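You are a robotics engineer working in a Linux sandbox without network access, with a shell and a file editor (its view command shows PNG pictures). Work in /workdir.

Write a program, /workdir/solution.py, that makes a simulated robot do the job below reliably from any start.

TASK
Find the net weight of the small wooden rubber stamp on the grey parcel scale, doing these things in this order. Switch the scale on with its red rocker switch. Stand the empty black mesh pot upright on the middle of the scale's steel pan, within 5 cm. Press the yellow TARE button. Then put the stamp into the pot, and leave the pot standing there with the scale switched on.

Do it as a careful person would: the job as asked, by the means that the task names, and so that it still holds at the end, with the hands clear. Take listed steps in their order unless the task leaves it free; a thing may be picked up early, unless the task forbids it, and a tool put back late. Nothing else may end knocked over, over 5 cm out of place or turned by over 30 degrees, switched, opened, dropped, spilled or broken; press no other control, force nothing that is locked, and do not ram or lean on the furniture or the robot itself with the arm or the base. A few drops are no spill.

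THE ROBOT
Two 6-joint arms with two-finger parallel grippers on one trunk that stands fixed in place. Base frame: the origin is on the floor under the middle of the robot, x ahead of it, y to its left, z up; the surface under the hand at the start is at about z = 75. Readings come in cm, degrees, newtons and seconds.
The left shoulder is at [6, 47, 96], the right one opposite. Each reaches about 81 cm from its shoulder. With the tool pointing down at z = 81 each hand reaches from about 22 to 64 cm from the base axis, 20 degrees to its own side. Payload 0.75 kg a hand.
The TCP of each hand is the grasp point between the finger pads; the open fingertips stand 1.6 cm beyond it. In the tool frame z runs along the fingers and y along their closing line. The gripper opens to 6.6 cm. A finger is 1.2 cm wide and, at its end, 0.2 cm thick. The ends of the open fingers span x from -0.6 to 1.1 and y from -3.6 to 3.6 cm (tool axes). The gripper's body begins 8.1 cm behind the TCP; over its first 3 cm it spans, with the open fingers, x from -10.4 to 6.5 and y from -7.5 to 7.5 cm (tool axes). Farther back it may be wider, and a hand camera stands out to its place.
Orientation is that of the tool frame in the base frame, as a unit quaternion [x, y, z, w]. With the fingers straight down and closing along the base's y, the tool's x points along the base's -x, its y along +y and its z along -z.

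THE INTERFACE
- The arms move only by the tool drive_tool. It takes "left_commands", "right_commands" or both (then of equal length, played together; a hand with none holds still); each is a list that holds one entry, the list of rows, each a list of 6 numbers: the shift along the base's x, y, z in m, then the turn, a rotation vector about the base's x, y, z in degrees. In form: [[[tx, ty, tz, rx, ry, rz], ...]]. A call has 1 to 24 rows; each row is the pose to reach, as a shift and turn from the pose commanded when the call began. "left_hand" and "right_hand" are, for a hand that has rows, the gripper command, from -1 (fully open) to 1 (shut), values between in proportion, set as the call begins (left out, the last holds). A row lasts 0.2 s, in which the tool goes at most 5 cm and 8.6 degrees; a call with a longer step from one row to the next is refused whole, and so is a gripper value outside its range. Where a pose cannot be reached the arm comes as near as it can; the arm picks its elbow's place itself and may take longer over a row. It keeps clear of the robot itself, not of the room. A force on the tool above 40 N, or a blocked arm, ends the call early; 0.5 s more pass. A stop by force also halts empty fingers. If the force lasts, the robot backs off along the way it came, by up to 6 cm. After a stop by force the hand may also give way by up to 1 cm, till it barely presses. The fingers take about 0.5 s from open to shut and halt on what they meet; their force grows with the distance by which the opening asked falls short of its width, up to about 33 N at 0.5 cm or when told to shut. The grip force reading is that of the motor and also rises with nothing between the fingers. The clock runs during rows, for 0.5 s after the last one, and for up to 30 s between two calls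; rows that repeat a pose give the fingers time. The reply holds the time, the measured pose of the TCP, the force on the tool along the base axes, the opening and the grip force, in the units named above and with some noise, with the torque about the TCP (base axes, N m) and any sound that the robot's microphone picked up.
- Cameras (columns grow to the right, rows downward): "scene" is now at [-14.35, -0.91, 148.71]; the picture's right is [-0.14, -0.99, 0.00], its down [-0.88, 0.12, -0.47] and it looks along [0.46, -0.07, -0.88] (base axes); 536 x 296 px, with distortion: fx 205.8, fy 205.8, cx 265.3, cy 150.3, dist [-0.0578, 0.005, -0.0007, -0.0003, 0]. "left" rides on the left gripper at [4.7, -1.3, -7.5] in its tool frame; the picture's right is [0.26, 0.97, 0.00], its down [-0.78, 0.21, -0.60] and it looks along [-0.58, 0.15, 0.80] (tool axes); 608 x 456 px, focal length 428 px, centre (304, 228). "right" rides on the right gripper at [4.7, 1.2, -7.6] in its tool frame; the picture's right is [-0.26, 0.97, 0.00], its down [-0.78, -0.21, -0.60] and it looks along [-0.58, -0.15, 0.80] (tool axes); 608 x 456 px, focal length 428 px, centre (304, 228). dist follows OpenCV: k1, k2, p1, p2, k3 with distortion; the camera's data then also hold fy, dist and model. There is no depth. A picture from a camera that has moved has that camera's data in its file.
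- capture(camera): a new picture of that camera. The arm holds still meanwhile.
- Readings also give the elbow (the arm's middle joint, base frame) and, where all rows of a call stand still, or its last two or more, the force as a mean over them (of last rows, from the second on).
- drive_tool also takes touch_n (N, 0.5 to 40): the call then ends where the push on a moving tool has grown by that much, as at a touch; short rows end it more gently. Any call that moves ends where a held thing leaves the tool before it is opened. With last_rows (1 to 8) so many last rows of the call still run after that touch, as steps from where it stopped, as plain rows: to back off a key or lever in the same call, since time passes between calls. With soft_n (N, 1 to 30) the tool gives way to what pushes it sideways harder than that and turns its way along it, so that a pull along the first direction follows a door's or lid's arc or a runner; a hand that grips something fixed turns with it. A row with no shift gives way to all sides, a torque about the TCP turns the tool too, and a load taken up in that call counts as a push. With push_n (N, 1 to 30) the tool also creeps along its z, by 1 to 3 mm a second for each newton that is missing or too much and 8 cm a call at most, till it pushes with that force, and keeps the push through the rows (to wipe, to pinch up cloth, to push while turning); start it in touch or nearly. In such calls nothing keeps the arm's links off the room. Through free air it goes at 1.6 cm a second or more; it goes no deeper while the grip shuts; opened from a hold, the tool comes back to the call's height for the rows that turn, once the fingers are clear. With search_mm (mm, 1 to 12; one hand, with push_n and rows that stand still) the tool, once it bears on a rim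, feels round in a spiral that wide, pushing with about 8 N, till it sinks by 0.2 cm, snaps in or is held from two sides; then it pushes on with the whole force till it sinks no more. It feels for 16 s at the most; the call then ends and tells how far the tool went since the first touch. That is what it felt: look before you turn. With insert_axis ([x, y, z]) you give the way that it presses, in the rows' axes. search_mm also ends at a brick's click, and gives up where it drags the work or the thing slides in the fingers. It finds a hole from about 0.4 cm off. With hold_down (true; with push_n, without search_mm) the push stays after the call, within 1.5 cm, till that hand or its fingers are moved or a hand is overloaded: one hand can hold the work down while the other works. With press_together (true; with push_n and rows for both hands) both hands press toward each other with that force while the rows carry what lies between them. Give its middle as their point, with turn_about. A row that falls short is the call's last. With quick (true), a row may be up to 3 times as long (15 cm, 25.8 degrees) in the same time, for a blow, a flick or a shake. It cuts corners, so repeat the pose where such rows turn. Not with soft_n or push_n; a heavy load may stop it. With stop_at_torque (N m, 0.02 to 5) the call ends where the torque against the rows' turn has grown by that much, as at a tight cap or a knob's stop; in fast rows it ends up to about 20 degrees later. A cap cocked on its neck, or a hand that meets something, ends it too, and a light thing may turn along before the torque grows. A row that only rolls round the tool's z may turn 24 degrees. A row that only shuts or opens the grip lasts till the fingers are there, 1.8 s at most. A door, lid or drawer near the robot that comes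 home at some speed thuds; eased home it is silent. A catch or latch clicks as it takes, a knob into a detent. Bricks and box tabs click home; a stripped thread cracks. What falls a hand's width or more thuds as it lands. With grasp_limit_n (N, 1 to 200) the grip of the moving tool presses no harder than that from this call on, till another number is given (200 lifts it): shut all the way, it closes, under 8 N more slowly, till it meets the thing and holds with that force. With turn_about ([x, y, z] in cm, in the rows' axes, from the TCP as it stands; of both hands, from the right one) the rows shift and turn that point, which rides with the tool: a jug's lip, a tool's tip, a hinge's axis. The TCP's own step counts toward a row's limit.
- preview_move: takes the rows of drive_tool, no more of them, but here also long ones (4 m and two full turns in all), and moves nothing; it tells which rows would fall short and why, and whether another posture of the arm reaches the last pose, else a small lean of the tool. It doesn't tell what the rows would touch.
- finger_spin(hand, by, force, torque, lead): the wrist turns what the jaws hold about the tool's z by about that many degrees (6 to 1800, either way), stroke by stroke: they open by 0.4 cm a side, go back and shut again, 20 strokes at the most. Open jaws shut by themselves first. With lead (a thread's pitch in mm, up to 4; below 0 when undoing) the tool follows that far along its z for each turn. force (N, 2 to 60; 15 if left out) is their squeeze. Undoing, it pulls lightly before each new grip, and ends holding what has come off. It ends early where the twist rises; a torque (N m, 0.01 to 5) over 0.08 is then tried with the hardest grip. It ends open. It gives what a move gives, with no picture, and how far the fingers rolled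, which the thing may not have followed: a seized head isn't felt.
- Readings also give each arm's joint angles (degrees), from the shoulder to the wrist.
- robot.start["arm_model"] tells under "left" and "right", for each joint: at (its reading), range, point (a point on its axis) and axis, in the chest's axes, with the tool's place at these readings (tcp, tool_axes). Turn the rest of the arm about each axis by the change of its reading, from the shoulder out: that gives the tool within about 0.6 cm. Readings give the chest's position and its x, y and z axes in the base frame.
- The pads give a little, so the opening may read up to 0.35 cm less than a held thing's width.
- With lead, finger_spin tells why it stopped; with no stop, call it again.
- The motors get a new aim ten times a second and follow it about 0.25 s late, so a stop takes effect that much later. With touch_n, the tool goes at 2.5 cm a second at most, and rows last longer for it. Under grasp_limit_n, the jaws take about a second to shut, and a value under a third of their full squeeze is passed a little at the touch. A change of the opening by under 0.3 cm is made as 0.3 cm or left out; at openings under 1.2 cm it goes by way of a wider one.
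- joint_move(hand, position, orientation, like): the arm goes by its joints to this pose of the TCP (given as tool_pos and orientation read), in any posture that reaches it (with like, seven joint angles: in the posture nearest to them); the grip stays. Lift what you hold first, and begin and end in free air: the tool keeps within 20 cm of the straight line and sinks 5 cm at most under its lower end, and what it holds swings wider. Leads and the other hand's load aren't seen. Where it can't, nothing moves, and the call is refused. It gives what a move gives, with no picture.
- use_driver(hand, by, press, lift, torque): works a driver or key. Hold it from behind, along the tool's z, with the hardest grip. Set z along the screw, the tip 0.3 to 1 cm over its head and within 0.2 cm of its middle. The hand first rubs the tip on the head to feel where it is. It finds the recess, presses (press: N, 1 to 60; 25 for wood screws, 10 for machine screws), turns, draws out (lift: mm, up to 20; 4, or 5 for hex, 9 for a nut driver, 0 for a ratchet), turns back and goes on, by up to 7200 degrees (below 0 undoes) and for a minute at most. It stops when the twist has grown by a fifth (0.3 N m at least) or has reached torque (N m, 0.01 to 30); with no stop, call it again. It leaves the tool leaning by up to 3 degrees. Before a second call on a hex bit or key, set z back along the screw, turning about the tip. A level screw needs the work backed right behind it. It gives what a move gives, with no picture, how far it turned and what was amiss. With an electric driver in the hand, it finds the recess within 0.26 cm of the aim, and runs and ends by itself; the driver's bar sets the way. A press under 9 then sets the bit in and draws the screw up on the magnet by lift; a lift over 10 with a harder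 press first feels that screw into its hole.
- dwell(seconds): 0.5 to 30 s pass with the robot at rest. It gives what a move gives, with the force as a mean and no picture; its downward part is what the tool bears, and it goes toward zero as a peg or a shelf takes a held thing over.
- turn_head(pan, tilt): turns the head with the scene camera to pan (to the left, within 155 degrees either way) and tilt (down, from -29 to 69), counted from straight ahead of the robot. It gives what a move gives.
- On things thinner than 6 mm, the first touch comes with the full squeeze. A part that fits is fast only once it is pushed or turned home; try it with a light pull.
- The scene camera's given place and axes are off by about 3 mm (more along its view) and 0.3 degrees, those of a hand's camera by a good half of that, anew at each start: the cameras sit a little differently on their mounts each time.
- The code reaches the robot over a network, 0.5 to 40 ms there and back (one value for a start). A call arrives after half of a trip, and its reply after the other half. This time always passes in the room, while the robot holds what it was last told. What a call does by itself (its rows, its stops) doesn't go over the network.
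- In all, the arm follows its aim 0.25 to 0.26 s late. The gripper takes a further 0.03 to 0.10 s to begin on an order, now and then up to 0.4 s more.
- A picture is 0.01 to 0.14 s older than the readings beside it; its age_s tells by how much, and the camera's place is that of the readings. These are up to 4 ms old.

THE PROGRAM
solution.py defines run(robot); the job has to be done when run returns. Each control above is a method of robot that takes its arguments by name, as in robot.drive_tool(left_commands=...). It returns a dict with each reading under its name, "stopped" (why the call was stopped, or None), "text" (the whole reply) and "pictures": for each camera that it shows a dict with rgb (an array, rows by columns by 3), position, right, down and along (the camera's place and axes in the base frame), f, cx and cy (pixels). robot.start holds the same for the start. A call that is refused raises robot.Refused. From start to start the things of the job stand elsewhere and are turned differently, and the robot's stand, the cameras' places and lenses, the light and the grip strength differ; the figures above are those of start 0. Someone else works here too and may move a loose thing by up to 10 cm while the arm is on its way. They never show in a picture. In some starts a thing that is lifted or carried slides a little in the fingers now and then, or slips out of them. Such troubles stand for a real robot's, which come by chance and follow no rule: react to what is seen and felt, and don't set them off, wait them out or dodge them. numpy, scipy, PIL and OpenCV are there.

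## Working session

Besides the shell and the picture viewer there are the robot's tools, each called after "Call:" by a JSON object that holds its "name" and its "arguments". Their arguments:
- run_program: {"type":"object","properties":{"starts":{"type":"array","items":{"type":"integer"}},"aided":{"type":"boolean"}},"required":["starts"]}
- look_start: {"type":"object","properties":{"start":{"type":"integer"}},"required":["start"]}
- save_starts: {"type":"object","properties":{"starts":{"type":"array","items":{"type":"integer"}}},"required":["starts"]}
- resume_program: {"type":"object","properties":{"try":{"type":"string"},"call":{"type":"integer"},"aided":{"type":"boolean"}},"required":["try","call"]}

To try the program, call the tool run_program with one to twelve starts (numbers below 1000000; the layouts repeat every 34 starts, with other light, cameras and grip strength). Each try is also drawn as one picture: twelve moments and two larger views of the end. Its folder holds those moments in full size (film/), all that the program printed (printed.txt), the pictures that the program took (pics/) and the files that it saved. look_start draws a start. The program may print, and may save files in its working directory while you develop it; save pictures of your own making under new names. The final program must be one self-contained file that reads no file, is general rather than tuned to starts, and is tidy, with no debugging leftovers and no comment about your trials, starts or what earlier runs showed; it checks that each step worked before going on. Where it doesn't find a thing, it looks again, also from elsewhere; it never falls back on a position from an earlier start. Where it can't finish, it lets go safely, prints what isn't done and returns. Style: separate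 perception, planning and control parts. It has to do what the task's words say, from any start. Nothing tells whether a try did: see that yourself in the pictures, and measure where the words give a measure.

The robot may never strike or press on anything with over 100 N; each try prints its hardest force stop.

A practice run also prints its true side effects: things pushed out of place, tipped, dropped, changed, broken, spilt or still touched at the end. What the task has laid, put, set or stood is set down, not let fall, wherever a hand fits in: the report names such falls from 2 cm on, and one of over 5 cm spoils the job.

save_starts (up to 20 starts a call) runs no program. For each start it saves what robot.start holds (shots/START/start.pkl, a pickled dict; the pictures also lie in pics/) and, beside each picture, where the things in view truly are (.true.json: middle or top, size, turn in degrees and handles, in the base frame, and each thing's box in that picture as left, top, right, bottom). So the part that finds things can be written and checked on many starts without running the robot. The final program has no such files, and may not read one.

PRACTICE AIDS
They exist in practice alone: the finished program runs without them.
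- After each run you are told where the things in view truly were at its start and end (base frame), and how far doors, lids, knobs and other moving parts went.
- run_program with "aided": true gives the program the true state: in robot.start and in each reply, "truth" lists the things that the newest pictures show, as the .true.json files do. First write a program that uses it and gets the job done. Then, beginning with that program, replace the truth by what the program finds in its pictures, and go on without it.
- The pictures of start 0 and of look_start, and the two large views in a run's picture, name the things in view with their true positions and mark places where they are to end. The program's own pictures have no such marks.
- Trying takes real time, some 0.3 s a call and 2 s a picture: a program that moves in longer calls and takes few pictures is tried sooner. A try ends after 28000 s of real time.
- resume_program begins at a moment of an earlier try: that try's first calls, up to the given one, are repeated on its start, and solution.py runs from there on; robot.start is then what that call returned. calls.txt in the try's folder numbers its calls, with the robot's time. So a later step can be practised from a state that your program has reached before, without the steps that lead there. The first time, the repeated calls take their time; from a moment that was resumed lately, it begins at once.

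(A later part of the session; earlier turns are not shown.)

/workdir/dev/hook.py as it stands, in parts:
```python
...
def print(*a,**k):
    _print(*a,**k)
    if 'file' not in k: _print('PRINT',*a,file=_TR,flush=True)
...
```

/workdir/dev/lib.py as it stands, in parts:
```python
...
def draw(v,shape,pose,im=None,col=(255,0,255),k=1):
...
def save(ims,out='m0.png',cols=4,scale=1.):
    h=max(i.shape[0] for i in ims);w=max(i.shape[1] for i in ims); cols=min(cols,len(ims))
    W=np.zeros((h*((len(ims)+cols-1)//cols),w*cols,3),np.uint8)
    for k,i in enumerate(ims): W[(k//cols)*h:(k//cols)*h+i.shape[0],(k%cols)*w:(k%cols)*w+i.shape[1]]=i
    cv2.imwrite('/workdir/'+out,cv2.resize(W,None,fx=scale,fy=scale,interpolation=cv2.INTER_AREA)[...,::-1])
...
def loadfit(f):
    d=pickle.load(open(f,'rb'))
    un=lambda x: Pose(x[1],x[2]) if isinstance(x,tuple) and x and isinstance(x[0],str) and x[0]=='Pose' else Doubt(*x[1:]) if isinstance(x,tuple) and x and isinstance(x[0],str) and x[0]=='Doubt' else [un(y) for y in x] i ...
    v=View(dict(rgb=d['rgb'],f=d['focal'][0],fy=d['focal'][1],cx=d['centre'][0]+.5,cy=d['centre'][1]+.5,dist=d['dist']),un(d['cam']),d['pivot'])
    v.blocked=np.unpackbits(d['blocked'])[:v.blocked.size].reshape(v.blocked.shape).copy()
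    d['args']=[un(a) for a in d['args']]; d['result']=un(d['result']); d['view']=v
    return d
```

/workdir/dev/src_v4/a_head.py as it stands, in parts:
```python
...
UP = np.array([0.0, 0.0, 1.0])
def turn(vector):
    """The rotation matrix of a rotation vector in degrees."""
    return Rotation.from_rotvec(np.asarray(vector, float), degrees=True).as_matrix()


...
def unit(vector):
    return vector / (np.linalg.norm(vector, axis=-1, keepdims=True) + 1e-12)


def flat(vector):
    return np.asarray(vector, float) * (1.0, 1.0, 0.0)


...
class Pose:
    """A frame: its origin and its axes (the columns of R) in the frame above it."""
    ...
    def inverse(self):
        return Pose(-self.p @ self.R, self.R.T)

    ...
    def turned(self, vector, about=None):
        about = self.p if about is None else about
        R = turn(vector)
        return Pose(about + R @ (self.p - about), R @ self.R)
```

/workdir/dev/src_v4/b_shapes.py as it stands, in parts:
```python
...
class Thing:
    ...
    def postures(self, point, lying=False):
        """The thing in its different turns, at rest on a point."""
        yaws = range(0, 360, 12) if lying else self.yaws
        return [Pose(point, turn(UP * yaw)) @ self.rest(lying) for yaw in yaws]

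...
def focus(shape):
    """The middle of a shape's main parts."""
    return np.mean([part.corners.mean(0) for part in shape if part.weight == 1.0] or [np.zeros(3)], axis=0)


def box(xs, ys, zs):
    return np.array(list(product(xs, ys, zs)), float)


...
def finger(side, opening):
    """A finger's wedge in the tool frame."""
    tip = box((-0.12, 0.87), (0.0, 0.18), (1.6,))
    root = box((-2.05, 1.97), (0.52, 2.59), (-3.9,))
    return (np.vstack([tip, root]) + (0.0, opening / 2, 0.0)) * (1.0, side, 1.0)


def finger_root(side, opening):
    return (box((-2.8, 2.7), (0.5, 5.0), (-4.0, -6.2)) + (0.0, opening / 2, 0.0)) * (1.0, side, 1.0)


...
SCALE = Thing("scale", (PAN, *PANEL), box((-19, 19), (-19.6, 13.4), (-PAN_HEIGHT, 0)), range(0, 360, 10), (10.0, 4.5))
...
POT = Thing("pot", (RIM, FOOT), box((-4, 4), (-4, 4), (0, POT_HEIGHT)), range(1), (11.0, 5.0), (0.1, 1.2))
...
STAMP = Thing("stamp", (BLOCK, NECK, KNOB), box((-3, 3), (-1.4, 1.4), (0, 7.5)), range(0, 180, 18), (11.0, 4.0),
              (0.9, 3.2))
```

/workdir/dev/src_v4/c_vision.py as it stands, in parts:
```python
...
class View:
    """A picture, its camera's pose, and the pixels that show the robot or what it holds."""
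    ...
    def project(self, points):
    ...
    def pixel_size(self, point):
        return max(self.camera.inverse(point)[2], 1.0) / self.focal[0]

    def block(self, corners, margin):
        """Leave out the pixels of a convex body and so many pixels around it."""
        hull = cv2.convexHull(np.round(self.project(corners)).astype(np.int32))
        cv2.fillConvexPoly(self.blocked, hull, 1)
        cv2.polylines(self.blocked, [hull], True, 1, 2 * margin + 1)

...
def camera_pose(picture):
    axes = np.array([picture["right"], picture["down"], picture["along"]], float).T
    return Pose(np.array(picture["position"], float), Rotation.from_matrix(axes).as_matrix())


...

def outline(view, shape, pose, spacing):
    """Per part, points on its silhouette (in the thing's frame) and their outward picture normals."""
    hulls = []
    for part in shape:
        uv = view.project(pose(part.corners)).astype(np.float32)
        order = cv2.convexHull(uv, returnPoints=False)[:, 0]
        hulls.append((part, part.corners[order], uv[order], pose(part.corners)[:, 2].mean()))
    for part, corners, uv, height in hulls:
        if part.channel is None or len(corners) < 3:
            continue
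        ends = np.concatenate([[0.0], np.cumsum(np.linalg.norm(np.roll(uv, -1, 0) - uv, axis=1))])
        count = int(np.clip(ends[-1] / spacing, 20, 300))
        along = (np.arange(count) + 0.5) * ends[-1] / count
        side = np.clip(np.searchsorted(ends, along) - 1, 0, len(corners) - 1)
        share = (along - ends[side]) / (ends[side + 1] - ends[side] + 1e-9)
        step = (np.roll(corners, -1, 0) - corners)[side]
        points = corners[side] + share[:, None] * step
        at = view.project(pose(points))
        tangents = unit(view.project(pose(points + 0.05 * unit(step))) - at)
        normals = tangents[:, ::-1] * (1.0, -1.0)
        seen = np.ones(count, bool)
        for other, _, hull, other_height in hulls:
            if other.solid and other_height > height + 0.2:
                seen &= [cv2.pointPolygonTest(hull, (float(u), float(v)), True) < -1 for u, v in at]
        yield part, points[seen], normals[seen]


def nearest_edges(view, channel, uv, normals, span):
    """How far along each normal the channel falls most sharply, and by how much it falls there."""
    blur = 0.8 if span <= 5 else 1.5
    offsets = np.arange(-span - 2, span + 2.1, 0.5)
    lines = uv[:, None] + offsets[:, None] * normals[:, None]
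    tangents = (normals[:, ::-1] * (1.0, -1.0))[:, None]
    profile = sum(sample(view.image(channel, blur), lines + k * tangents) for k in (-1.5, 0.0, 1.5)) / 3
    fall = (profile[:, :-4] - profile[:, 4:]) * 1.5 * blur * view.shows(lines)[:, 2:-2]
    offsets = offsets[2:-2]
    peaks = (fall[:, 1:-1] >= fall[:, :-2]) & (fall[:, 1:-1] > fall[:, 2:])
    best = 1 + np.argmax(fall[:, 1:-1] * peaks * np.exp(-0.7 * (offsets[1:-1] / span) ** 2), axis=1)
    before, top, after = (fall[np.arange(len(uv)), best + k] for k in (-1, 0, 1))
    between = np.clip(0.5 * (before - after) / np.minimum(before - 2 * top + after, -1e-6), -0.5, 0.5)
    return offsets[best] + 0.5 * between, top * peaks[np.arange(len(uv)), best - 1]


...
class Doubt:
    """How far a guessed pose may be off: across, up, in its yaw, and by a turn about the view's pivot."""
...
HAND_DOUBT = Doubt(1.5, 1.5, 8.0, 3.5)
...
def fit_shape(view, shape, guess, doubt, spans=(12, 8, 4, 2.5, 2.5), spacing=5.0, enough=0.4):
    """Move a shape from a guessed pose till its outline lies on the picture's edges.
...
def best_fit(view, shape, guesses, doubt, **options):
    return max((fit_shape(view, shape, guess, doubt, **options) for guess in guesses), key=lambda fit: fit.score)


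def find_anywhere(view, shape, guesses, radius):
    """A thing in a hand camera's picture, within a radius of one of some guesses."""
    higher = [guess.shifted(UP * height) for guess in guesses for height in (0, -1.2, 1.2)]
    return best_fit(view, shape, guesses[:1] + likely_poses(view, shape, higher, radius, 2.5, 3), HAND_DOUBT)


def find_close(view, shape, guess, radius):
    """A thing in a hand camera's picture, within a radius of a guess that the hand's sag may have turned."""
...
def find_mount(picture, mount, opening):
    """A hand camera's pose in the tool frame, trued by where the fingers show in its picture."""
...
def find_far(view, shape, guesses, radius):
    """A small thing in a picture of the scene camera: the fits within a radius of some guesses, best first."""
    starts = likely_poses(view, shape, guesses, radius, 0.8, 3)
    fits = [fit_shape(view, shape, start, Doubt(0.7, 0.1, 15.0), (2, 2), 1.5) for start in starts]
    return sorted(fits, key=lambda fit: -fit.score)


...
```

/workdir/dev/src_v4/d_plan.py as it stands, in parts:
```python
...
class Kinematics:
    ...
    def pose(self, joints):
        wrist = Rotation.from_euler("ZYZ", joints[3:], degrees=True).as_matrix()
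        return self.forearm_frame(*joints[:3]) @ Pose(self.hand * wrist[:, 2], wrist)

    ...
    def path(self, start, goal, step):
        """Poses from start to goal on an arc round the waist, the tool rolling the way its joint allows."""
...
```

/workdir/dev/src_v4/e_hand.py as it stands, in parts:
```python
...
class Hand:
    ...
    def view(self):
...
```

View /workdir/m0.png

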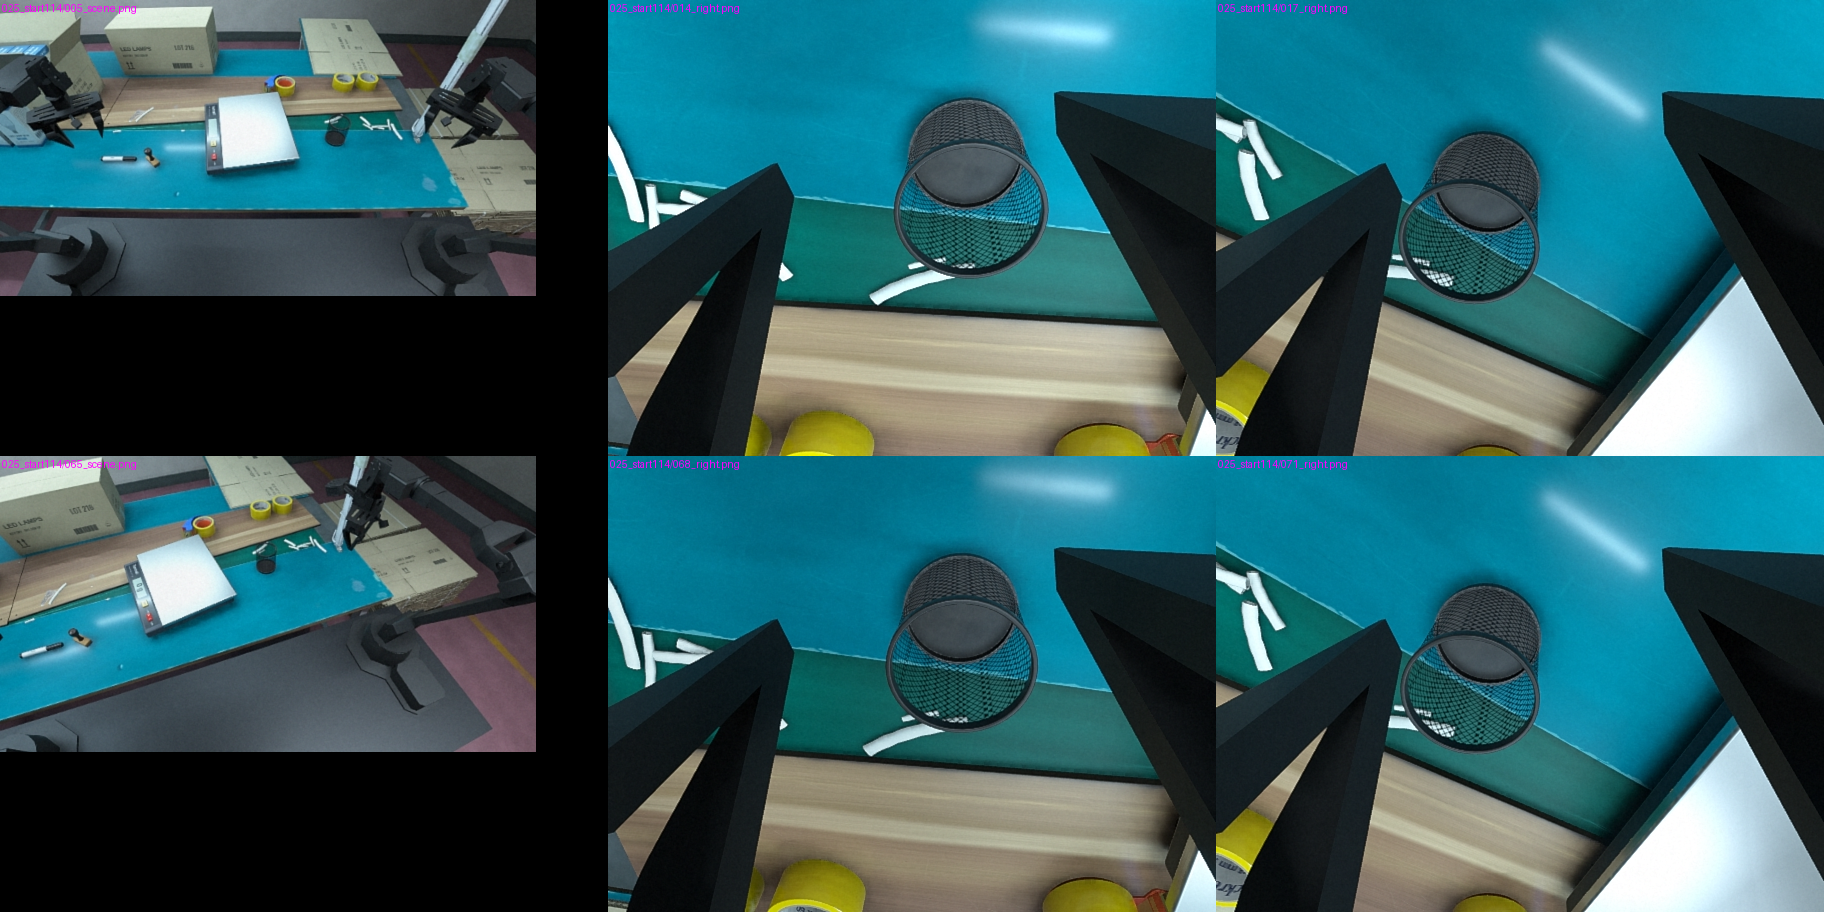

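```bash
cd /workdir && cat dev/util.py | head -60; cat runs/025_start114/pics/014_right.json | head -40; sed -n 1,20p runs/025_start114/calls.txt; cat dev/c24.py | head -40
```

```text
import pickle,numpy as np,cv2
from scipy.spatial.transform import Rotation as Rot
def shots(run):
    L=pickle.load(open(run+'/log.pkl','rb')); out=[]; last=None; T={}
    for t,o in L:
        if 'left_tool_pos' in o: last=o
        for q in o.get('truth') or []:
            if 'centre' in q or q['name']=='scale platter': T[q['name']]=q
        if t.startswith('capture'):
            for c,p in o['pictures'].items(): out.append(dict(tag=t.split(':')[1],cam=c,pic=p,read=last,truth=dict(T)))
    return out
def toolcam(s):
    h=s['cam'];p=s['pic'];r=s['read']
    R=Rot.from_quat(r[h+'_orientation']).as_matrix(); t=np.array(r[h+'_tool_pos'])
    C=np.array([p['right'],p['down'],p['along']]).T
    return R.T@C, R.T@(p['position']-t)
{"position": [45.98, -31.47, 105.6], "right": [-0.0782, 0.9961, -0.0413], "down": [0.8987, 0.0885, 0.4296], "along": [0.4316, -0.0035, -0.9021], "f": 428.2, "cx": 304.0, "cy": 228.0, "age_s": 0.034}1 3.3 s drive_tool
2 5.8 s drive_tool
3 7.0 s turn_head
4 7.0 s capture
5 17.3 s turn_head
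6 17.4 s capture
7 27.3 s turn_head
8 27.3 s capture
9 38.8 s drive_tool
10 38.8 s capture
11 48.1 s drive_tool
12 48.1 s capture
13 58.8 s drive_tool
14 63.3 s drive_tool
15 64.7 s drive_tool
16 64.7 s capture
17 71.7 s drive_tool
18 73.2 s drive_tool
19 74.8 s drive_tool
20 76.3 s drive_tool
from lib import *
import glob,time
ims=[]
def darkness(v,pot): return [round(float(sample(v.image("black",.6),v.project(pot(lathe((1,z),(2,z),(3,z))))[None]).mean())) for z in (.5,9.8)]
for r in ('016_start41','017_start79'):
    th=POT if '41' in r else STAMP
    for f in sorted(glob.glob(f'/workdir/runs/{r}/view*.pkl')):
        d=loadfit(f); v=d['view']; tr=d['truth']['pen pot' if th is POT else 'rubber stamp']; c=np.array(tr['centre']); g=flat(c)+75*UP+(1.3,-1.1,0)
        out=[]
        for lying in (False,True):
            t=time.time()
            if 'scene' in f: fits=find_far(v,th.shape,th.postures(g,lying),26); fit=fits[0]
            else: fit=find_anywhere(v,th.shape,th.postures(g,lying),8)
            out.append('%.2f %s z%s t%.0f'%(fit.score,fit.pose((0,0,th.bounds[:,2].max()/2))-c,fit.pose.R[:,2],time.time()-t))
        if th is POT:
            fl=fit.pose.turned(180*UP,fit.pose((0,0,4.9)))
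            f2=fit_shape(v,th.shape,fl,Doubt(0.7, 0.1, 15.0), (2, 2), 1.5) if 'scene' in f else fit_shape(v,th.shape,fl,HAND_DOUBT)
            out.append('flip %.2f dark %s'%(f2.score,darkness(v,fit.pose)))
        print(f[-17:],*out,[round(x.score,2) for x in fits[1:]] if 'scene' in f else '')
        if 'scene' not in f: ims.append(draw(v,th.shape,fit.pose))
save(ims,cols=4,scale=.62)
```

```bash
cd /workdir && cat > dev/c26.py <<'EOF'
from lib import *
import json,time
from PIL import Image
R='/workdir/runs/025_start114'
L=pickle.load(open(R+'/calls.pkl','rb'))
st=pickle.load(open('/workdir/shots/12/start.pkl','rb')) if os.path.exists('/workdir/shots/12/start.pkl') else None
def pic(name):
    d=json.load(open(f'{R}/pics/{name}.json')); d['rgb']=np.array(Image.open(f'{R}/pics/{name}.png').convert('RGB')); return d
def tool(o,h): return Pose(np.array(o[h+'_tool_pos']),Rot.from_quat(o[h+'_orientation']).as_matrix())
caps=[(i+1,o) for i,(n,k,o) in enumerate(L) if n=='capture' and k['camera']=='right']
ims=[]
for (i,o),name,pt in zip(caps,['014_right','017_right','068_right','071_right'],[(56,-29),(48,-25)]*2):
    prev=L[i-2][2]; T=tool(prev,'right'); p=pic(name)
    sm=T.inverse@camera_pose(p); m=find_mount(p,sm,6.6)
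    v=View(p,T@m,T.p)
    for s in(-1,1): v.block(T(finger(s,6.6)),6); v.block(T(finger_root(s,6.6)),10)
    for lying in (False,True):
        t=time.time(); f=find_anywhere(v,POT.shape,POT.postures(np.array([*pt,75.]),lying),15)
        print(name,lying,'%.2f'%f.score,f.support,f.pose.p,'lean %.0f'%f.pose.lean,'%.1fs'%(time.time()-t))
        ims.append(draw(v,POT.shape,f.pose))
    f=find_close(v,POT.shape,Pose(np.array([56,-28.8,75.]),np.eye(3)),3.5); print('   close %.2f'%f.score,f.support,f.pose.p,f.pose.lean); ims.append(draw(v,POT.shape,f.pose))
save(ims,cols=3,scale=.7)
EOF
cd dev && python3 c26.py
```

```text
014_right False 0.64 {'rim': np.float64(0.5376344086021505), 'foot': np.float64(0.782608695652174)} [ 54.15 -28.44  75.27] lean 4 0.7s
014_right True 0.56 {'rim': np.float64(0.6296296296296297), 'foot': np.float64(0.45614035087719296)} [ 51.23 -29.81  77.28] lean 89 7.4s
   close 0.65 {'rim': np.float64(0.5698924731182796), 'foot': np.float64(0.7681159420289855)} [ 54.12 -28.44  75.37] 4.156113863933332
017_right False 0.70 {'rim': np.float64(0.6), 'foot': np.float64(0.84375)} [ 54.01 -28.59  74.89] lean 4 0.6s
017_right True 0.59 {'rim': np.float64(0.6851851851851852), 'foot': np.float64(0.44642857142857145)} [ 50.5  -29.08  77.97] lean 91 7.6s
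   close 0.70 {'rim': np.float64(0.6), 'foot': np.float64(0.84375)} [ 53.96 -28.6   75.  ] 4.049616513384525
068_right False 0.63 {'rim': np.float64(0.7415730337078652), 'foot': np.float64(0.4626865671641791)} [ 54.65 -28.53  74.8 ] lean 3 0.6s
068_right True 0.54 {'rim': np.float64(0.6226415094339622), 'foot': np.float64(0.42857142857142855)} [ 51.17 -29.84  77.26] lean 89 6.4s
   close 0.85 {'rim': np.float64(0.8681318681318682), 'foot': np.float64(0.8260869565217391)} [ 54.04 -28.46  75.35] 4.995799104648622
071_right False 0.68 {'rim': np.float64(0.5657894736842105), 'foot': np.float64(0.8412698412698413)} [ 54.03 -28.56  74.76] lean 4 0.6s
071_right True 0.59 {'rim': np.float64(0.6538461538461539), 'foot': np.float64(0.4909090909090909)} [ 51.24 -29.67  77.22] lean 91 7.7s
   close 0.72 {'rim': np.float64(0.5866666666666667), 'foot': np.float64(0.90625)} [ 53.91 -28.6   75.04] 4.103429798497318
```

View /workdir/m0.png

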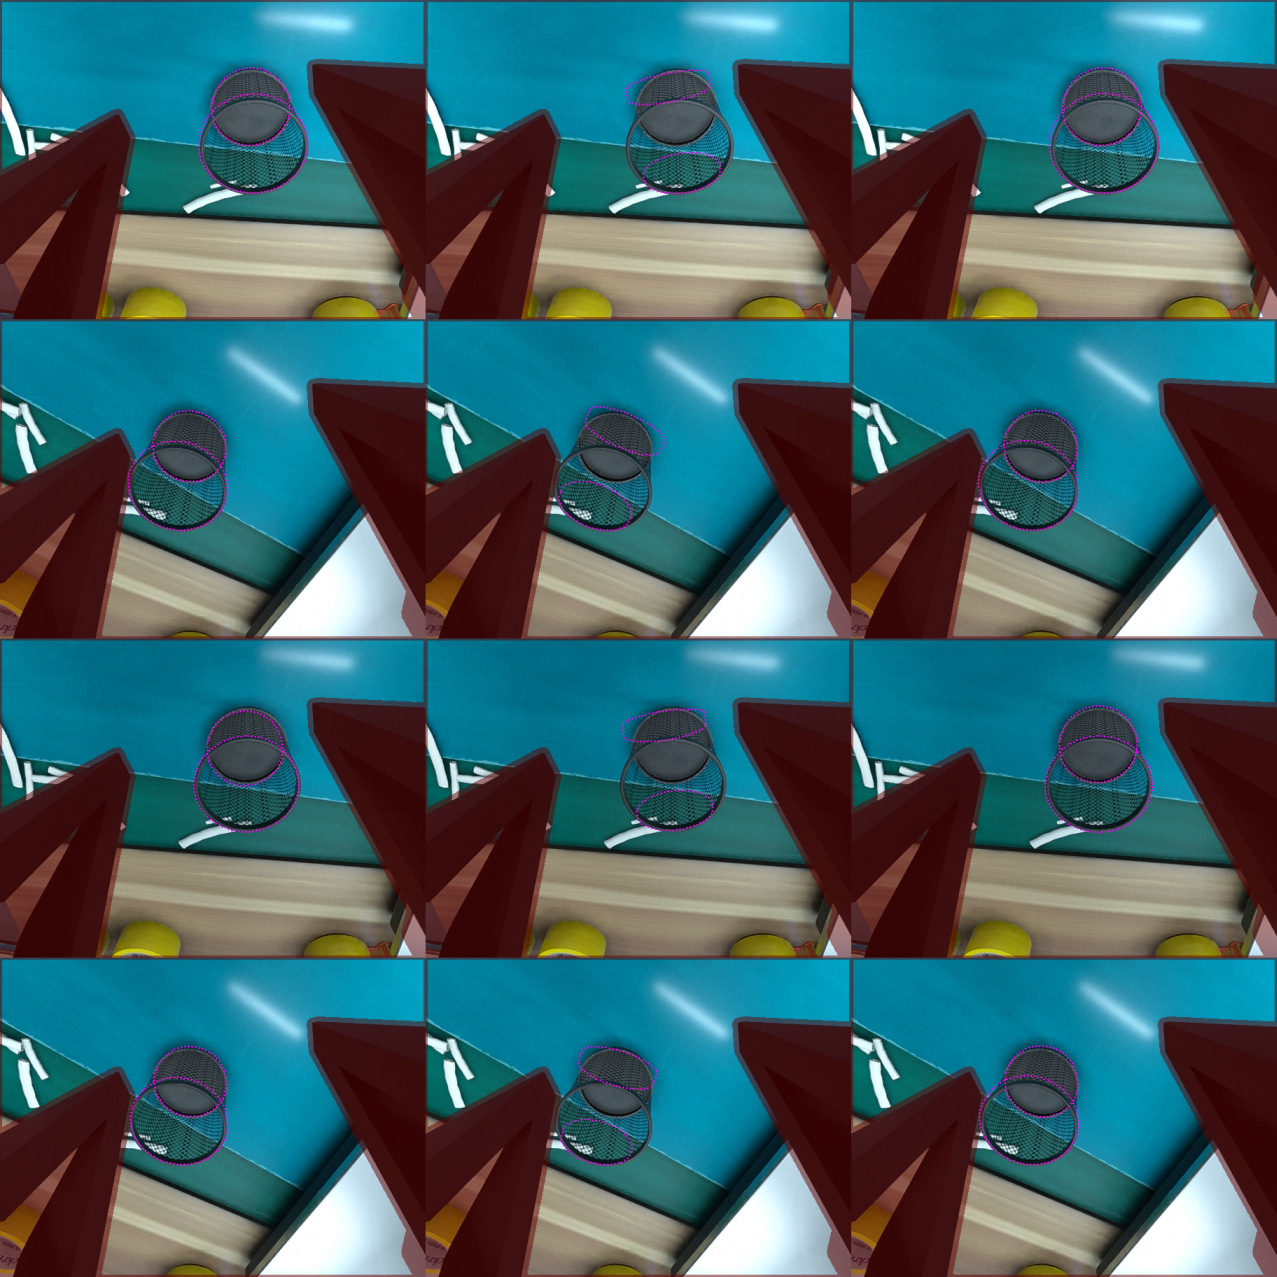

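```bash
cd /workdir && cat >> dev/c26.py <<'EOF'
def zoom(v,shape,pose,k=4):
    uv=v.project(np.vstack([pose(p.corners) for p in shape])); lo=(uv.min(0)-12).astype(int).clip(0); hi=(uv.max(0)+12).astype(int)
    im=cv2.resize(v.rgb[lo[1]:hi[1],lo[0]:hi[0]].astype(np.uint8),None,fx=k,fy=k,interpolation=cv2.INTER_CUBIC)
    for part,P,N in outline(v,shape,pose,5):
        u=v.project(pose(P)); off,fall=nearest_edges(v,part.channel,u,N,3)
        for a,o,f,n in zip(u,off,fall,N):
            ok=abs(o)<1.5 and f>8
            cv2.circle(im,tuple(np.round((a-lo+.5)*k-.5).astype(int)),2,(0,255,0) if ok else (255,0,0) if f<=8 else (255,255,0),-1)
    return im
ims=[]
for (i,o),name in list(zip(caps,['014_right','017_right','068_right','071_right']))[:3]:
    prev=L[i-2][2]; T=tool(prev,'right'); p=pic(name)
    sm=T.inverse@camera_pose(p); m=find_mount(p,sm,6.6); v=View(p,T@m,T.p)
    f=find_anywhere(v,POT.shape,POT.postures(np.array([56,-29,75.])),15); ims.append(zoom(v,POT.shape,f.pose))
    g=fit_shape(v,POT.shape,f.pose,HAND_DOUBT); print(name,f.score,g.score,g.pose.p,g.pose.lean)
save(ims,cols=3,scale=.85)
EOF
cd dev && sed -i 's/for lying in (False,True):/for lying in (False,):/' c26.py && python3 c26.py | tail -3
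```

```text
014_right 0.6385061738580425 0.8721227621483377 [ 54.1  -28.44  75.4 ] 4.9996809196884735
017_right 0.7180059523809524 0.6771271008403361 [ 54.04 -28.57  74.82] 4.086246619778868
068_right 0.6267374298369357 0.5988915928362295 [ 54.09 -28.44  75.21] 4.099274059846376
```

View /workdir/m0.png

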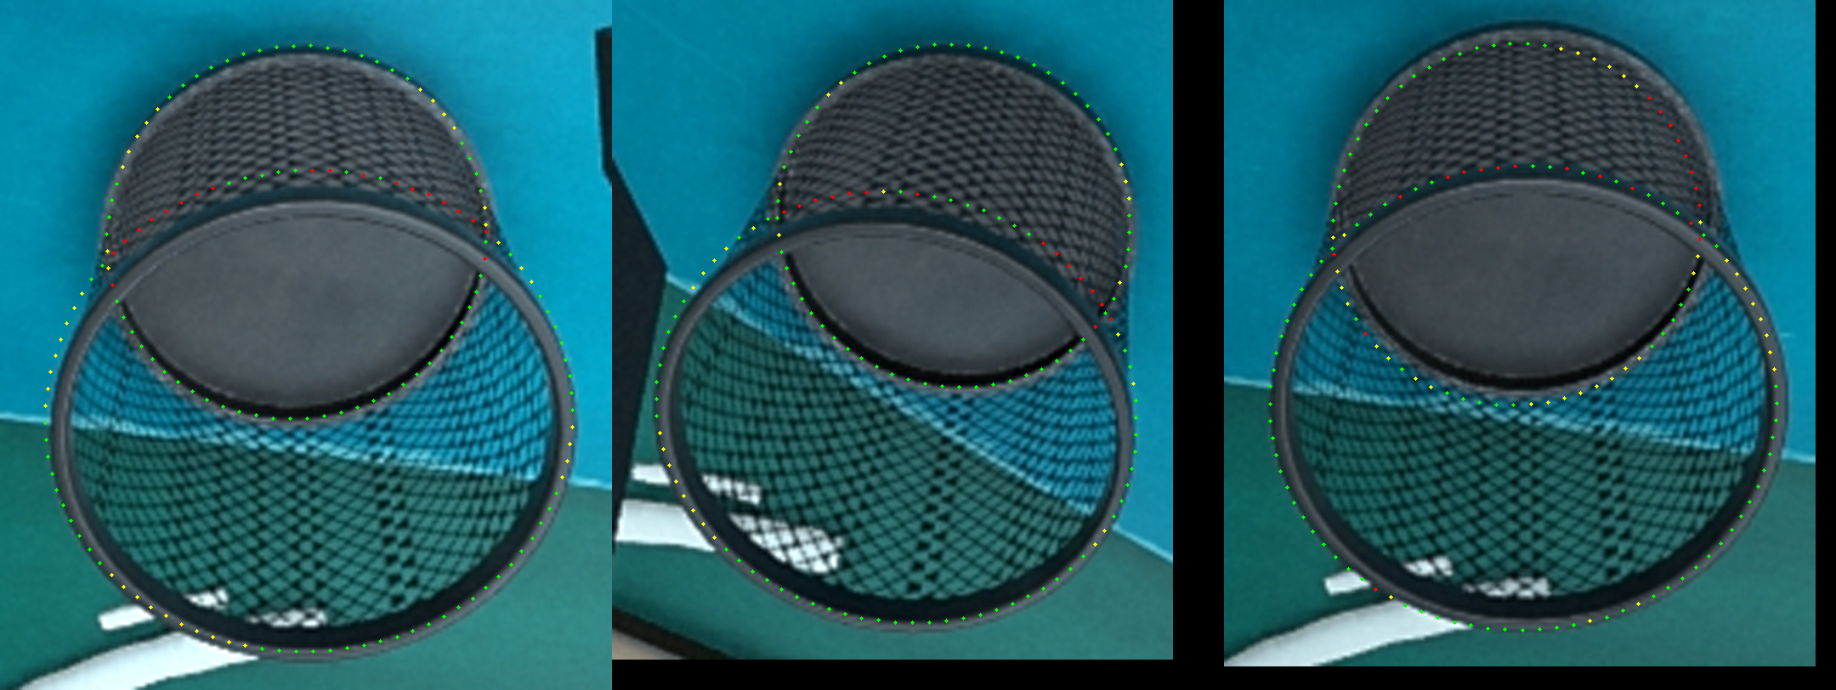

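```bash
cd /workdir && cat > dev/c27.py <<'EOF'
from lib import *
import glob,time,json
from PIL import Image
from multiprocessing import Pool
def polish(view,shape,fit,rounds=2):
    for _ in range(rounds):
        if fit.score>0.93: break
        size=4*view.pixel_size(fit.pose.p)
        pivots=[fit.pose(part.corners.mean(0)) for part in (shape[0],shape[-1])]
        guesses=[fit.pose.turned(turn(UP*a)@(2.0,0,0),p) for a in range(0,360,90) for p in pivots]
        new=best_fit(view,shape,guesses,HAND_DOUBT,spans=(4,2.5,2.5))
        if new.score<=fit.score: break
        fit=new
    return fit
SH={'foot':POT,'knob':STAMP,'display':SCALE}
def one(f):
    d=loadfit(f)
    if d['fn']!='find_close' or d['score']>0.9: return None
    v=d['view']; sh=SH[d['shape']].shape
    fit=fit_shape(v,sh,d['result'],Doubt(1e-3,1e-3,1e-3,1e-3),(2.5,))
    t=time.time(); g=polish(v,sh,fit)
    return f[14:],fit.score,g.score,np.linalg.norm(g.pose(focus(sh))-fit.pose(focus(sh))),fit.pose.lean,g.pose.lean,time.time()-t
if __name__=='__main__':
    R='/workdir/runs/025_start114'; L=pickle.load(open(R+'/calls.pkl','rb'))
    def pic(name):
        d=json.load(open(f'{R}/pics/{name}.json')); d['rgb']=np.array(Image.open(f'{R}/pics/{name}.png').convert('RGB')); return d
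    def tool(o,h): return Pose(np.array(o[h+'_tool_pos']),Rot.from_quat(o[h+'_orientation']).as_matrix())
    caps=[(i+1,o) for i,(n,k,o) in enumerate(L) if n=='capture' and k['camera']=='right']
    for (i,o),name in zip(caps,['014_right','017_right','068_right','071_right']):
        T=tool(L[i-2][2],'right'); p=pic(name); sm=T.inverse@camera_pose(p); m=find_mount(p,sm,6.6); v=View(p,T@m,T.p)
        for s in(-1,1): v.block(T(finger(s,6.6)),6); v.block(T(finger_root(s,6.6)),10)
        for lying in (False,True):
            f=find_anywhere(v,POT.shape,POT.postures(np.array([56,-29,75.]),lying),15); g=polish(v,POT.shape,f)
            print(name,lying,'%.2f -> %.2f'%(f.score,g.score),g.pose.p,'%.1f'%g.pose.lean)
    with Pool(os.cpu_count()) as P: res=[r for r in P.map(one,sorted(glob.glob('/workdir/runs/025_start*/fit*.pkl'))) if r]
    for r in res: print('%s %.2f -> %.2f moved %.2f lean %.1f -> %.1f  %.1fs'%r)
EOF
cd dev && nproc && OMP_NUM_THREADS=1 python3 c27.py
```

```text
2
014_right False 0.64 -> 0.89 [ 54.1  -28.44  75.39] 5.1
014_right True 0.56 -> 0.56 [ 51.34 -29.68  76.95] 87.9
017_right False 0.72 -> 0.79 [ 53.97 -28.6   75.01] 4.9
017_right True 0.57 -> 0.65 [ 51.45 -29.47  76.76] 89.8
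068_right False 0.63 -> 0.71 [ 54.41 -28.35  74.62] 5.7
068_right True 0.54 -> 0.59 [ 51.21 -29.86  77.17] 89.0
071_right False 0.67 -> 0.79 [ 53.93 -28.59  75.01] 4.9
071_right True 0.56 -> 0.58 [ 50.49 -29.07  77.92] 90.7
025_start114/fit002_display.pkl 0.87 -> 0.90 moved 0.02 lean 1.8 -> 3.5  0.2s
025_start114/fit010_foot.pkl 0.71 -> 0.71 moved 0.00 lean 3.0 -> 3.0  0.1s
025_start114/fit011_foot.pkl 0.77 -> 0.80 moved 0.01 lean 0.7 -> 1.0  0.1s
025_start114/fit012_foot.pkl 0.86 -> 0.87 moved 0.00 lean 0.5 -> 0.6  0.1s
025_start114/fit019_knob.pkl 0.81 -> 0.81 moved 0.00 lean 2.1 -> 2.1  0.1s
025_start114/fit020_knob.pkl 0.77 -> 0.77 moved 0.00 lean 0.5 -> 0.5  0.1s
025_start114/fit021_knob.pkl 0.73 -> 0.73 moved 0.01 lean 0.3 -> 0.2  0.1s
025_start114/fit031_foot.pkl 0.77 -> 0.79 moved 0.01 lean 2.4 -> 2.2  0.1s
025_start115/fit002_display.pkl 0.89 -> 0.89 moved 0.00 lean 0.4 -> 0.4  0.1s
025_start115/fit004_foot.pkl 0.89 -> 0.92 moved 0.52 lean 3.0 -> 3.6  0.1s
025_start115/fit005_foot.pkl 0.90 -> 0.92 moved 0.01 lean 0.5 -> 0.8  0.1s
025_start115/fit006_foot.pkl 0.74 -> 0.80 moved 0.02 lean 0.6 -> 0.7  0.1s
025_start115/fit011_display.pkl 0.87 -> 0.87 moved 0.00 lean 1.5 -> 1.5  0.2s
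025_start115/fit013_knob.pkl 0.83 -> 0.83 moved 0.00 lean 3.1 -> 3.1  0.1s
025_start115/fit014_knob.pkl 0.84 -> 0.84 moved 0.00 lean 0.5 -> 0.5  0.1s
025_start115/fit015_knob.pkl 0.87 -> 0.87 moved 0.01 lean 0.8 -> 0.8  0.1s
025_start115/fit018_foot.pkl 0.85 -> 0.85 moved 0.00 lean 4.0 -> 4.0  0.0s
025_start115/fit020_foot.pkl 0.88 -> 0.89 moved 0.01 lean 2.4 -> 2.3  0.1s
025_start115/fit022_foot.pkl 0.86 -> 0.90 moved 0.02 lean 0.2 -> 1.2  0.1s
025_start115/fit023_foot.pkl 0.90 -> 0.93 moved 0.01 lean 0.5 -> 1.3  0.1s
025_start115/fit025_foot.pkl 0.85 -> 0.87 moved 0.01 lean 1.3 -> 1.2  0.1s
025_start116/fit002_display.pkl 0.84 -> 0.84 moved 0.29 lean 2.2 -> 1.7  0.2s
025_start116/fit011_display.pkl 0.85 -> 0.88 moved 0.01 lean 0.3 -> 0.3  0.2s
025_start116/fit013_knob.pkl 0.88 -> 0.89 moved 0.04 lean 3.7 -> 3.4  0.1s
025_start116/fit014_knob.pkl 0.88 -> 0.88 moved 0.00 lean 0.4 -> 0.4  0.1s
025_start116/fit015_knob.pkl 0.83 -> 0.83 moved 0.00 lean 0.2 -> 0.2  0.1s
025_start116/fit025_foot.pkl 0.73 -> 0.73 moved 0.00 lean 0.7 -> 0.7  0.1s
025_start117/fit002_display.pkl 0.90 -> 0.90 moved 0.00 lean 0.9 -> 0.9  0.1s
025_start117/fit005_foot.pkl 0.14 -> 0.14 moved 0.00 lean 5.4 -> 5.4  0.1s
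025_start117/fit013_display.pkl 0.87 -> 0.87 moved 0.00 lean 0.5 -> 0.7  0.2s
025_start117/fit015_knob.pkl 0.87 -> 0.89 moved 0.02 lean 1.3 -> 1.4  0.1s
025_start117/fit016_knob.pkl 0.86 -> 0.86 moved 0.00 lean 0.3 -> 0.3  0.1s
025_start117/fit017_knob.pkl 0.82 -> 0.83 moved 0.00 lean 0.1 -> 0.1  0.1s
025_start117/fit026_foot.pkl 0.82 -> 0.82 moved 0.00 lean 1.3 -> 1.3  0.1s
025_start118/fit002_display.pkl 0.86 -> 0.89 moved 0.00 lean 2.5 -> 2.1  0.2s
025_start118/fit011_display.pkl 0.78 -> 0.82 moved 0.02 lean 0.5 -> 0.8  0.2s
025_start118/fit013_knob.pkl 0.87 -> 0.87 moved 0.00 lean 2.5 -> 2.5  0.0s
025_start118/fit014_knob.pkl 0.81 -> 0.84 moved 0.05 lean 2.2 -> 2.0  0.1s
025_start118/fit015_knob.pkl 0.77 -> 0.83 moved 0.59 lean 0.4 -> 1.4  0.1s
025_start118/fit016_knob.pkl 0.87 -> 0.87 moved 0.00 lean 1.0 -> 1.0  0.1s
025_start118/fit026_foot.pkl 0.82 -> 0.83 moved 0.01 lean 2.1 -> 1.8  0.1s
025_start118/fit028_foot.pkl 0.69 -> 0.72 moved 0.04 lean 2.6 -> 3.0  0.1s
025_start118/fit029_foot.pkl 0.90 -> 0.90 moved 0.00 lean 1.6 -> 1.6  0.1s
025_start118/fit030_foot.pkl 0.86 -> 0.86 moved 0.00 lean 0.1 -> 0.1  0.1s
025_start119/fit002_display.pkl 0.90 -> 0.90 moved 0.00 lean 0.9 -> 0.9  0.1s
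025_start119/fit011_display.pkl 0.83 -> 0.89 moved 0.01 lean 0.7 -> 0.6  0.2s
025_start119/fit013_knob.pkl 0.87 -> 0.87 moved 0.00 lean 1.9 -> 1.9  0.0s
025_start119/fit014_knob.pkl 0.86 -> 0.86 moved 0.00 lean 0.1 -> 0.1  0.1s
025_start119/fit015_knob.pkl 0.76 -> 0.77 moved 0.00 lean 0.1 -> 0.1  0.1s
025_start119/fit025_foot.pkl 0.79 -> 0.82 moved 0.03 lean 2.3 -> 1.6  0.1s
025_start120/fit002_display.pkl 0.89 -> 0.89 moved 0.00 lean 1.6 -> 1.6  0.1s
025_start120/fit003_display.pkl 0.86 -> 0.86 moved 0.00 lean 2.4 -> 2.4  0.1s
025_start120/fit012_display.pkl 0.83 -> 0.85 moved 0.01 lean 0.5 -> 0.3  0.2s
025_start120/fit014_knob.pkl 0.82 -> 0.83 moved 0.02 lean 4.1 -> 4.0  0.1s
025_start120/fit015_knob.pkl 0.81 -> 0.81 moved 0.00 lean 0.1 -> 0.1  0.1s
025_start120/fit026_foot.pkl 0.84 -> 0.85 moved 0.00 lean 0.5 -> 0.6  0.1s
025_start121/fit013_knob.pkl 0.77 -> 0.84 moved 0.08 lean 1.3 -> 2.0  0.1s
025_start121/fit014_knob.pkl 0.77 -> 0.84 moved 0.72 lean 0.5 -> 1.7  0.1s
025_start121/fit015_knob.pkl 0.78 -> 0.80 moved 0.66 lean 0.3 -> 2.0  0.1s
025_start121/fit016_knob.pkl 0.72 -> 0.77 moved 0.06 lean 0.3 -> 0.6  0.1s
025_start121/fit018_foot.pkl 0.85 -> 0.85 moved 0.00 lean 3.2 -> 3.2  0.1s
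025_start121/fit019_knob.pkl 0.75 -> 0.85 moved 0.23 lean 85.9 -> 86.6  0.1s
025_start121/fit020_knob.pkl 0.86 -> 0.86 moved 0.00 lean 87.6 -> 87.6  0.1s
025_start121/fit021_knob.pkl 0.88 -> 0.88 moved 0.00 lean 87.4 -> 87.4  0.0s
025_start121/fit025_knob.pkl 0.44 -> 0.46 moved 0.08 lean 6.6 -> 6.1  0.1s
025_start121/fit027_knob.pkl 0.84 -> 0.84 moved 0.00 lean 88.6 -> 88.6  0.0s
025_start121/fit028_knob.pkl 0.68 -> 0.68 moved 0.00 lean 88.7 -> 88.7  0.1s
025_start121/fit032_knob.pkl 0.83 -> 0.83 moved 0.00 lean 1.4 -> 1.4  0.0s
025_start121/fit033_knob.pkl 0.82 -> 0.84 moved 0.01 lean 0.3 -> 0.2  0.1s
025_start121/fit034_knob.pkl 0.78 -> 0.83 moved 0.02 lean 0.5 -> 0.4  0.1s
025_start121/fit044_foot.pkl 0.77 -> 0.80 moved 0.00 lean 1.9 -> 1.7  0.1s
025_start122/fit002_display.pkl 0.85 -> 0.85 moved 0.14 lean 1.1 -> 1.4  0.2s
025_start122/fit011_display.pkl 0.87 -> 0.87 moved 0.00 lean 1.5 -> 1.5  0.1s
025_start122/fit013_knob.pkl 0.76 -> 0.81 moved 0.07 lean 1.6 -> 0.4  0.1s
025_start122/fit014_knob.pkl 0.78 -> 0.78 moved 0.02 lean 0.8 -> 0.9  0.1s
025_start122/fit015_knob.pkl 0.78 -> 0.78 moved 0.00 lean 1.1 -> 1.1  0.1s
025_start122/fit020_foot.pkl 0.80 -> 0.82 moved 0.02 lean 4.2 -> 3.3  0.1s
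025_start122/fit022_foot.pkl 0.69 -> 0.72 moved 0.02 lean 4.8 -> 5.5  0.1s
025_start122/fit023_foot.pkl 0.86 -> 0.86 moved 0.00 lean 2.2 -> 2.2  0.0s
025_start122/fit025_foot.pkl 0.82 -> 0.82 moved 0.00 lean 1.6 -> 1.6  0.0s
025_start123/fit001_display.pkl 0.87 -> 0.87 moved 0.00 lean 4.3 -> 4.3  0.1s
025_start123/fit006_foot.pkl 0.88 -> 0.90 moved 0.00 lean 0.2 -> 0.2  0.1s
025_start123/fit008_foot.pkl 0.89 -> 0.89 moved 0.00 lean 0.2 -> 0.2  0.0s
025_start123/fit009_foot.pkl 0.86 -> 0.89 moved 0.02 lean 0.2 -> 0.3  0.1s
025_start123/fit016_knob.pkl 0.89 -> 0.89 moved 0.00 lean 4.8 -> 4.8  0.0s
025_start123/fit017_knob.pkl 0.78 -> 0.85 moved 0.70 lean 2.6 -> 0.6  0.1s
025_start123/fit018_knob.pkl 0.87 -> 0.87 moved 0.00 lean 0.9 -> 0.9  0.1s
025_start123/fit028_foot.pkl 0.87 -> 0.88 moved 0.02 lean 1.6 -> 2.2  0.1s
025_start124/fit002_display.pkl 0.87 -> 0.88 moved 0.03 lean 2.8 -> 2.9  0.2s
025_start124/fit005_foot.pkl 0.11 -> 0.14 moved 0.53 lean 3.6 -> 5.2  0.1s
025_start124/fit006_foot.pkl 0.85 -> 0.89 moved 0.01 lean 2.1 -> 2.5  0.1s
025_start124/fit007_foot.pkl 0.88 -> 0.88 moved 0.00 lean 0.4 -> 0.4  0.1s
025_start124/fit008_foot.pkl 0.70 -> 0.72 moved 0.30 lean 0.5 -> 1.2  0.1s
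025_start124/fit015_knob.pkl 0.82 -> 0.85 moved 0.02 lean 3.2 -> 3.2  0.1s
025_start124/fit016_knob.pkl 0.85 -> 0.86 moved 0.01 lean 0.6 -> 0.7  0.1s
025_start124/fit024_foot.pkl 0.89 -> 0.92 moved 0.01 lean 0.3 -> 0.1  0.1s
025_start124/fit025_foot.pkl 0.89 -> 0.92 moved 0.02 lean 0.2 -> 1.4  0.1s
025_start124/fit027_foot.pkl 0.80 -> 0.81 moved 0.02 lean 0.3 -> 1.6  0.1s
025_start125/fit004_foot.pkl 0.73 -> 0.83 moved 0.17 lean 4.0 -> 1.2  0.1s
025_start125/fit014_knob.pkl 0.70 -> 0.74 moved 0.07 lean 1.3 -> 1.6  0.1s
025_start125/fit015_knob.pkl 0.77 -> 0.79 moved 0.65 lean 1.8 -> 1.0  0.1s
025_start125/fit016_knob.pkl 0.76 -> 0.76 moved 0.00 lean 0.7 -> 0.7  0.1s
025_start125/fit017_knob.pkl 0.73 -> 0.78 moved 0.07 lean 0.8 -> 0.9  0.1s
025_start125/fit027_foot.pkl 0.83 -> 0.84 moved 0.00 lean 0.8 -> 0.8  0.1s
```

```bash
cd /workdir && cat > dev/c28.py <<'EOF'
from lib import *
import lib,glob,time,json
from PIL import Image
from multiprocessing import Pool
from c27 import polish
src=open('/workdir/src/c_vision.py').read()
a=src.index('def outline'); b=src.index('def nearest_edges')
old=lib.outline
exec(src[a:b].replace('def outline','def outline2').replace("if other.solid and other_height > height + 0.2:","if other.solid and (other_height > height + 0.2 or not part.solid):"),lib.__dict__)
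def tool(o,h): return Pose(np.array(o[h+'_tool_pos']),Rot.from_quat(o[h+'_orientation']).as_matrix())
def views(R,cams):
    L=pickle.load(open(R+'/calls.pkl','rb')); files=sorted(glob.glob(R+'/pics/*.png'))[3:]; k=0; last=None; T={}
    for n,kw,o in L:
        if 'left_tool_pos' in o: last=o
        for q in o.get('truth') or []:
            if 'centre' in q: T[q['name']]=q
        if n=='capture':
            f=files[k]; k+=1
            if kw['camera'] in cams: yield f,kw['camera'],last,dict(T)
def load(f):
    d=json.load(open(f[:-4]+'.json')); d['rgb']=np.array(Image.open(f).convert('RGB')); return d
def hand(a):
    f,cam,o,T=a; p=load(f); Tl=tool(o,cam); sm=Tl.inverse@camera_pose(p); v=View(p,Tl@find_mount(p,sm,6.6),Tl.p)
    for s in(-1,1): v.block(Tl(finger(s,6.6)),6); v.block(Tl(finger_root(s,6.6)),10)
    s=Tl.R@unit(np.array([-.45,0,.89])); pt=Tl.p+s*24; pt[2]=75; out=[]
    for th,tr in ((POT,'pen pot'),(STAMP,'rubber stamp')):
      for ol in (old,lib.outline2)[:1+(th is POT)]:
        lib.outline=ol
        for lying in (False,True):
            g=polish(v,th.shape,find_anywhere(v,th.shape,th.postures(pt,lying),15))
            out.append('%.2f%s'%(g.score,'*' if np.linalg.norm(flat(g.pose.p-T[tr]['centre']))<6 else ' '))
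        out.append('|')
    return f[-26:]+' '+' '.join(out)
def scene(a):
    f,cam,o,T=a; v=View(load(f)); c=np.array(T['pen pot']['centre']); out=[]
    for h in('left','right'):
        Tl=tool(o,h); v.block(Tl(box((-10, 6.5), (-7.5, 7.5), (-8, -13))), 1)
        for s in(-1,1): v.block(Tl(np.vstack([finger(s,6.6),finger_root(s,6.6)])),2)
    for ol in (old,lib.outline2):
        lib.outline=ol
        fits=[x for m in (np.array([45,-25,75.]),np.array([45,25,75.]),np.array([50,0,80.9])) for x in find_far(v,POT.shape,POT.postures(m),24)]
        e=[np.linalg.norm(x.pose((0,0,4.9))-c) for x in fits]
        out+=[max([x.score for x,d in zip(fits,e) if d<2.5]+[0]),max([x.score for x,d in zip(fits,e) if d>=4]+[0])]
    return f[-26:],out
if __name__=='__main__':
    with Pool(2) as P:
        hv=[a for a in views('/workdir/runs/025_start114',('left','right')) if int(a[0].split('/')[-1][:3]) in (14,17,68,71,75,78,82,86,90,94,97,101,104,114)]
        print('pot old s,l | pot new s,l | stamp s,l'); print('\n'.join(P.map(hand,hv)))
        sv=[a for R in sorted(glob.glob('/workdir/runs/025_start*')) for a in (lambda l:[l[0],l[-1]])(list(views(R,('scene',))))]
        for f,o in P.map(scene,sv): print(f,np.array(o))
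EOF
cd dev && time OMP_NUM_THREADS=1 python3 c28.py
```

```text
pot old s,l | pot new s,l | stamp s,l
tart114/pics/014_right.png 0.89* 0.59* | 0.91* 0.59* | 0.35  0.20  |
tart114/pics/017_right.png 0.78* 0.59* | 0.80* 0.59* | 0.42  0.43  |
tart114/pics/068_right.png 0.84* 0.59* | 0.92* 0.59* | 0.42  0.20  |
tart114/pics/071_right.png 0.79* 0.60* | 0.82* 0.60* | 0.31  0.37  |
start114/pics/075_left.png 0.24  0.52  | 0.34  0.52  | 0.93* 0.27* |
start114/pics/078_left.png 0.13  0.30  | 0.18  0.30  | 0.35  0.16  |
tart114/pics/082_right.png 0.19  0.46  | 0.23  0.46  | 0.42  0.33  |
start114/pics/086_left.png 0.17  0.37  | 0.13  0.37  | 0.88* 0.24* |
tart114/pics/090_right.png 0.15  0.26  | 0.13  0.26  | 0.30  0.36  |
start114/pics/094_left.png 0.20  0.65  | 0.30  0.65  | 0.26  0.33  |
start114/pics/097_left.png 0.21  0.26  | 0.25  0.26  | 0.31  0.37  |
tart114/pics/101_right.png 0.17  0.34  | 0.20  0.34  | 0.32  0.25  |
start114/pics/104_left.png 0.19  0.37  | 0.15  0.37  | 0.37  0.30  |
tart114/pics/114_right.png 0.91* 0.55* | 0.91* 0.55* | 0.44  0.20  |
tart114/pics/005_scene.png [0.65 0.53 0.65 0.52]
tart114/pics/270_scene.png [0.95 0.6  0.95 0.61]
tart115/pics/005_scene.png [0.79 0.64 0.9  0.76]
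tart115/pics/183_scene.png [0.87 0.6  0.98 0.6 ]
tart116/pics/005_scene.png [0.78 0.48 0.86 0.48]
tart116/pics/175_scene.png [0.87 0.57 0.96 0.57]
tart117/pics/005_scene.png [0.79 0.44 0.89 0.5 ]
tart117/pics/203_scene.png [0.94 0.57 0.94 0.56]
tart118/pics/005_scene.png [0.77 0.53 0.91 0.53]
tart118/pics/236_scene.png [0.79 0.51 0.81 0.51]
tart119/pics/005_scene.png [0.78 0.54 0.85 0.53]
tart119/pics/176_scene.png [0.85 0.54 0.9  0.52]
tart120/pics/005_scene.png [0.78 0.6  0.83 0.65]
tart120/pics/184_scene.png [0.92 0.55 0.96 0.55]
tart121/pics/005_scene.png [0.78 0.54 0.79 0.54]
tart121/pics/307_scene.png [0.87 0.61 0.97 0.61]
tart122/pics/005_scene.png [0.79 0.56 0.85 0.56]
tart122/pics/197_scene.png [0.94 0.58 0.96 0.57]
tart123/pics/005_scene.png [0.8  0.62 0.89 0.62]
tart123/pics/213_scene.png [0.92 0.55 0.99 0.61]
tart124/pics/005_scene.png [0.78 0.59 0.91 0.98]
tart124/pics/213_scene.png [0.85 0.54 0.92 0.55]
tart125/pics/005_scene.png [0.79 0.63 0.86 0.62]
tart125/pics/209_scene.png [0.85 0.61 0.91 0.63]
real	3m5.169s
user	5m13.492s
sys	0m10.621s
```

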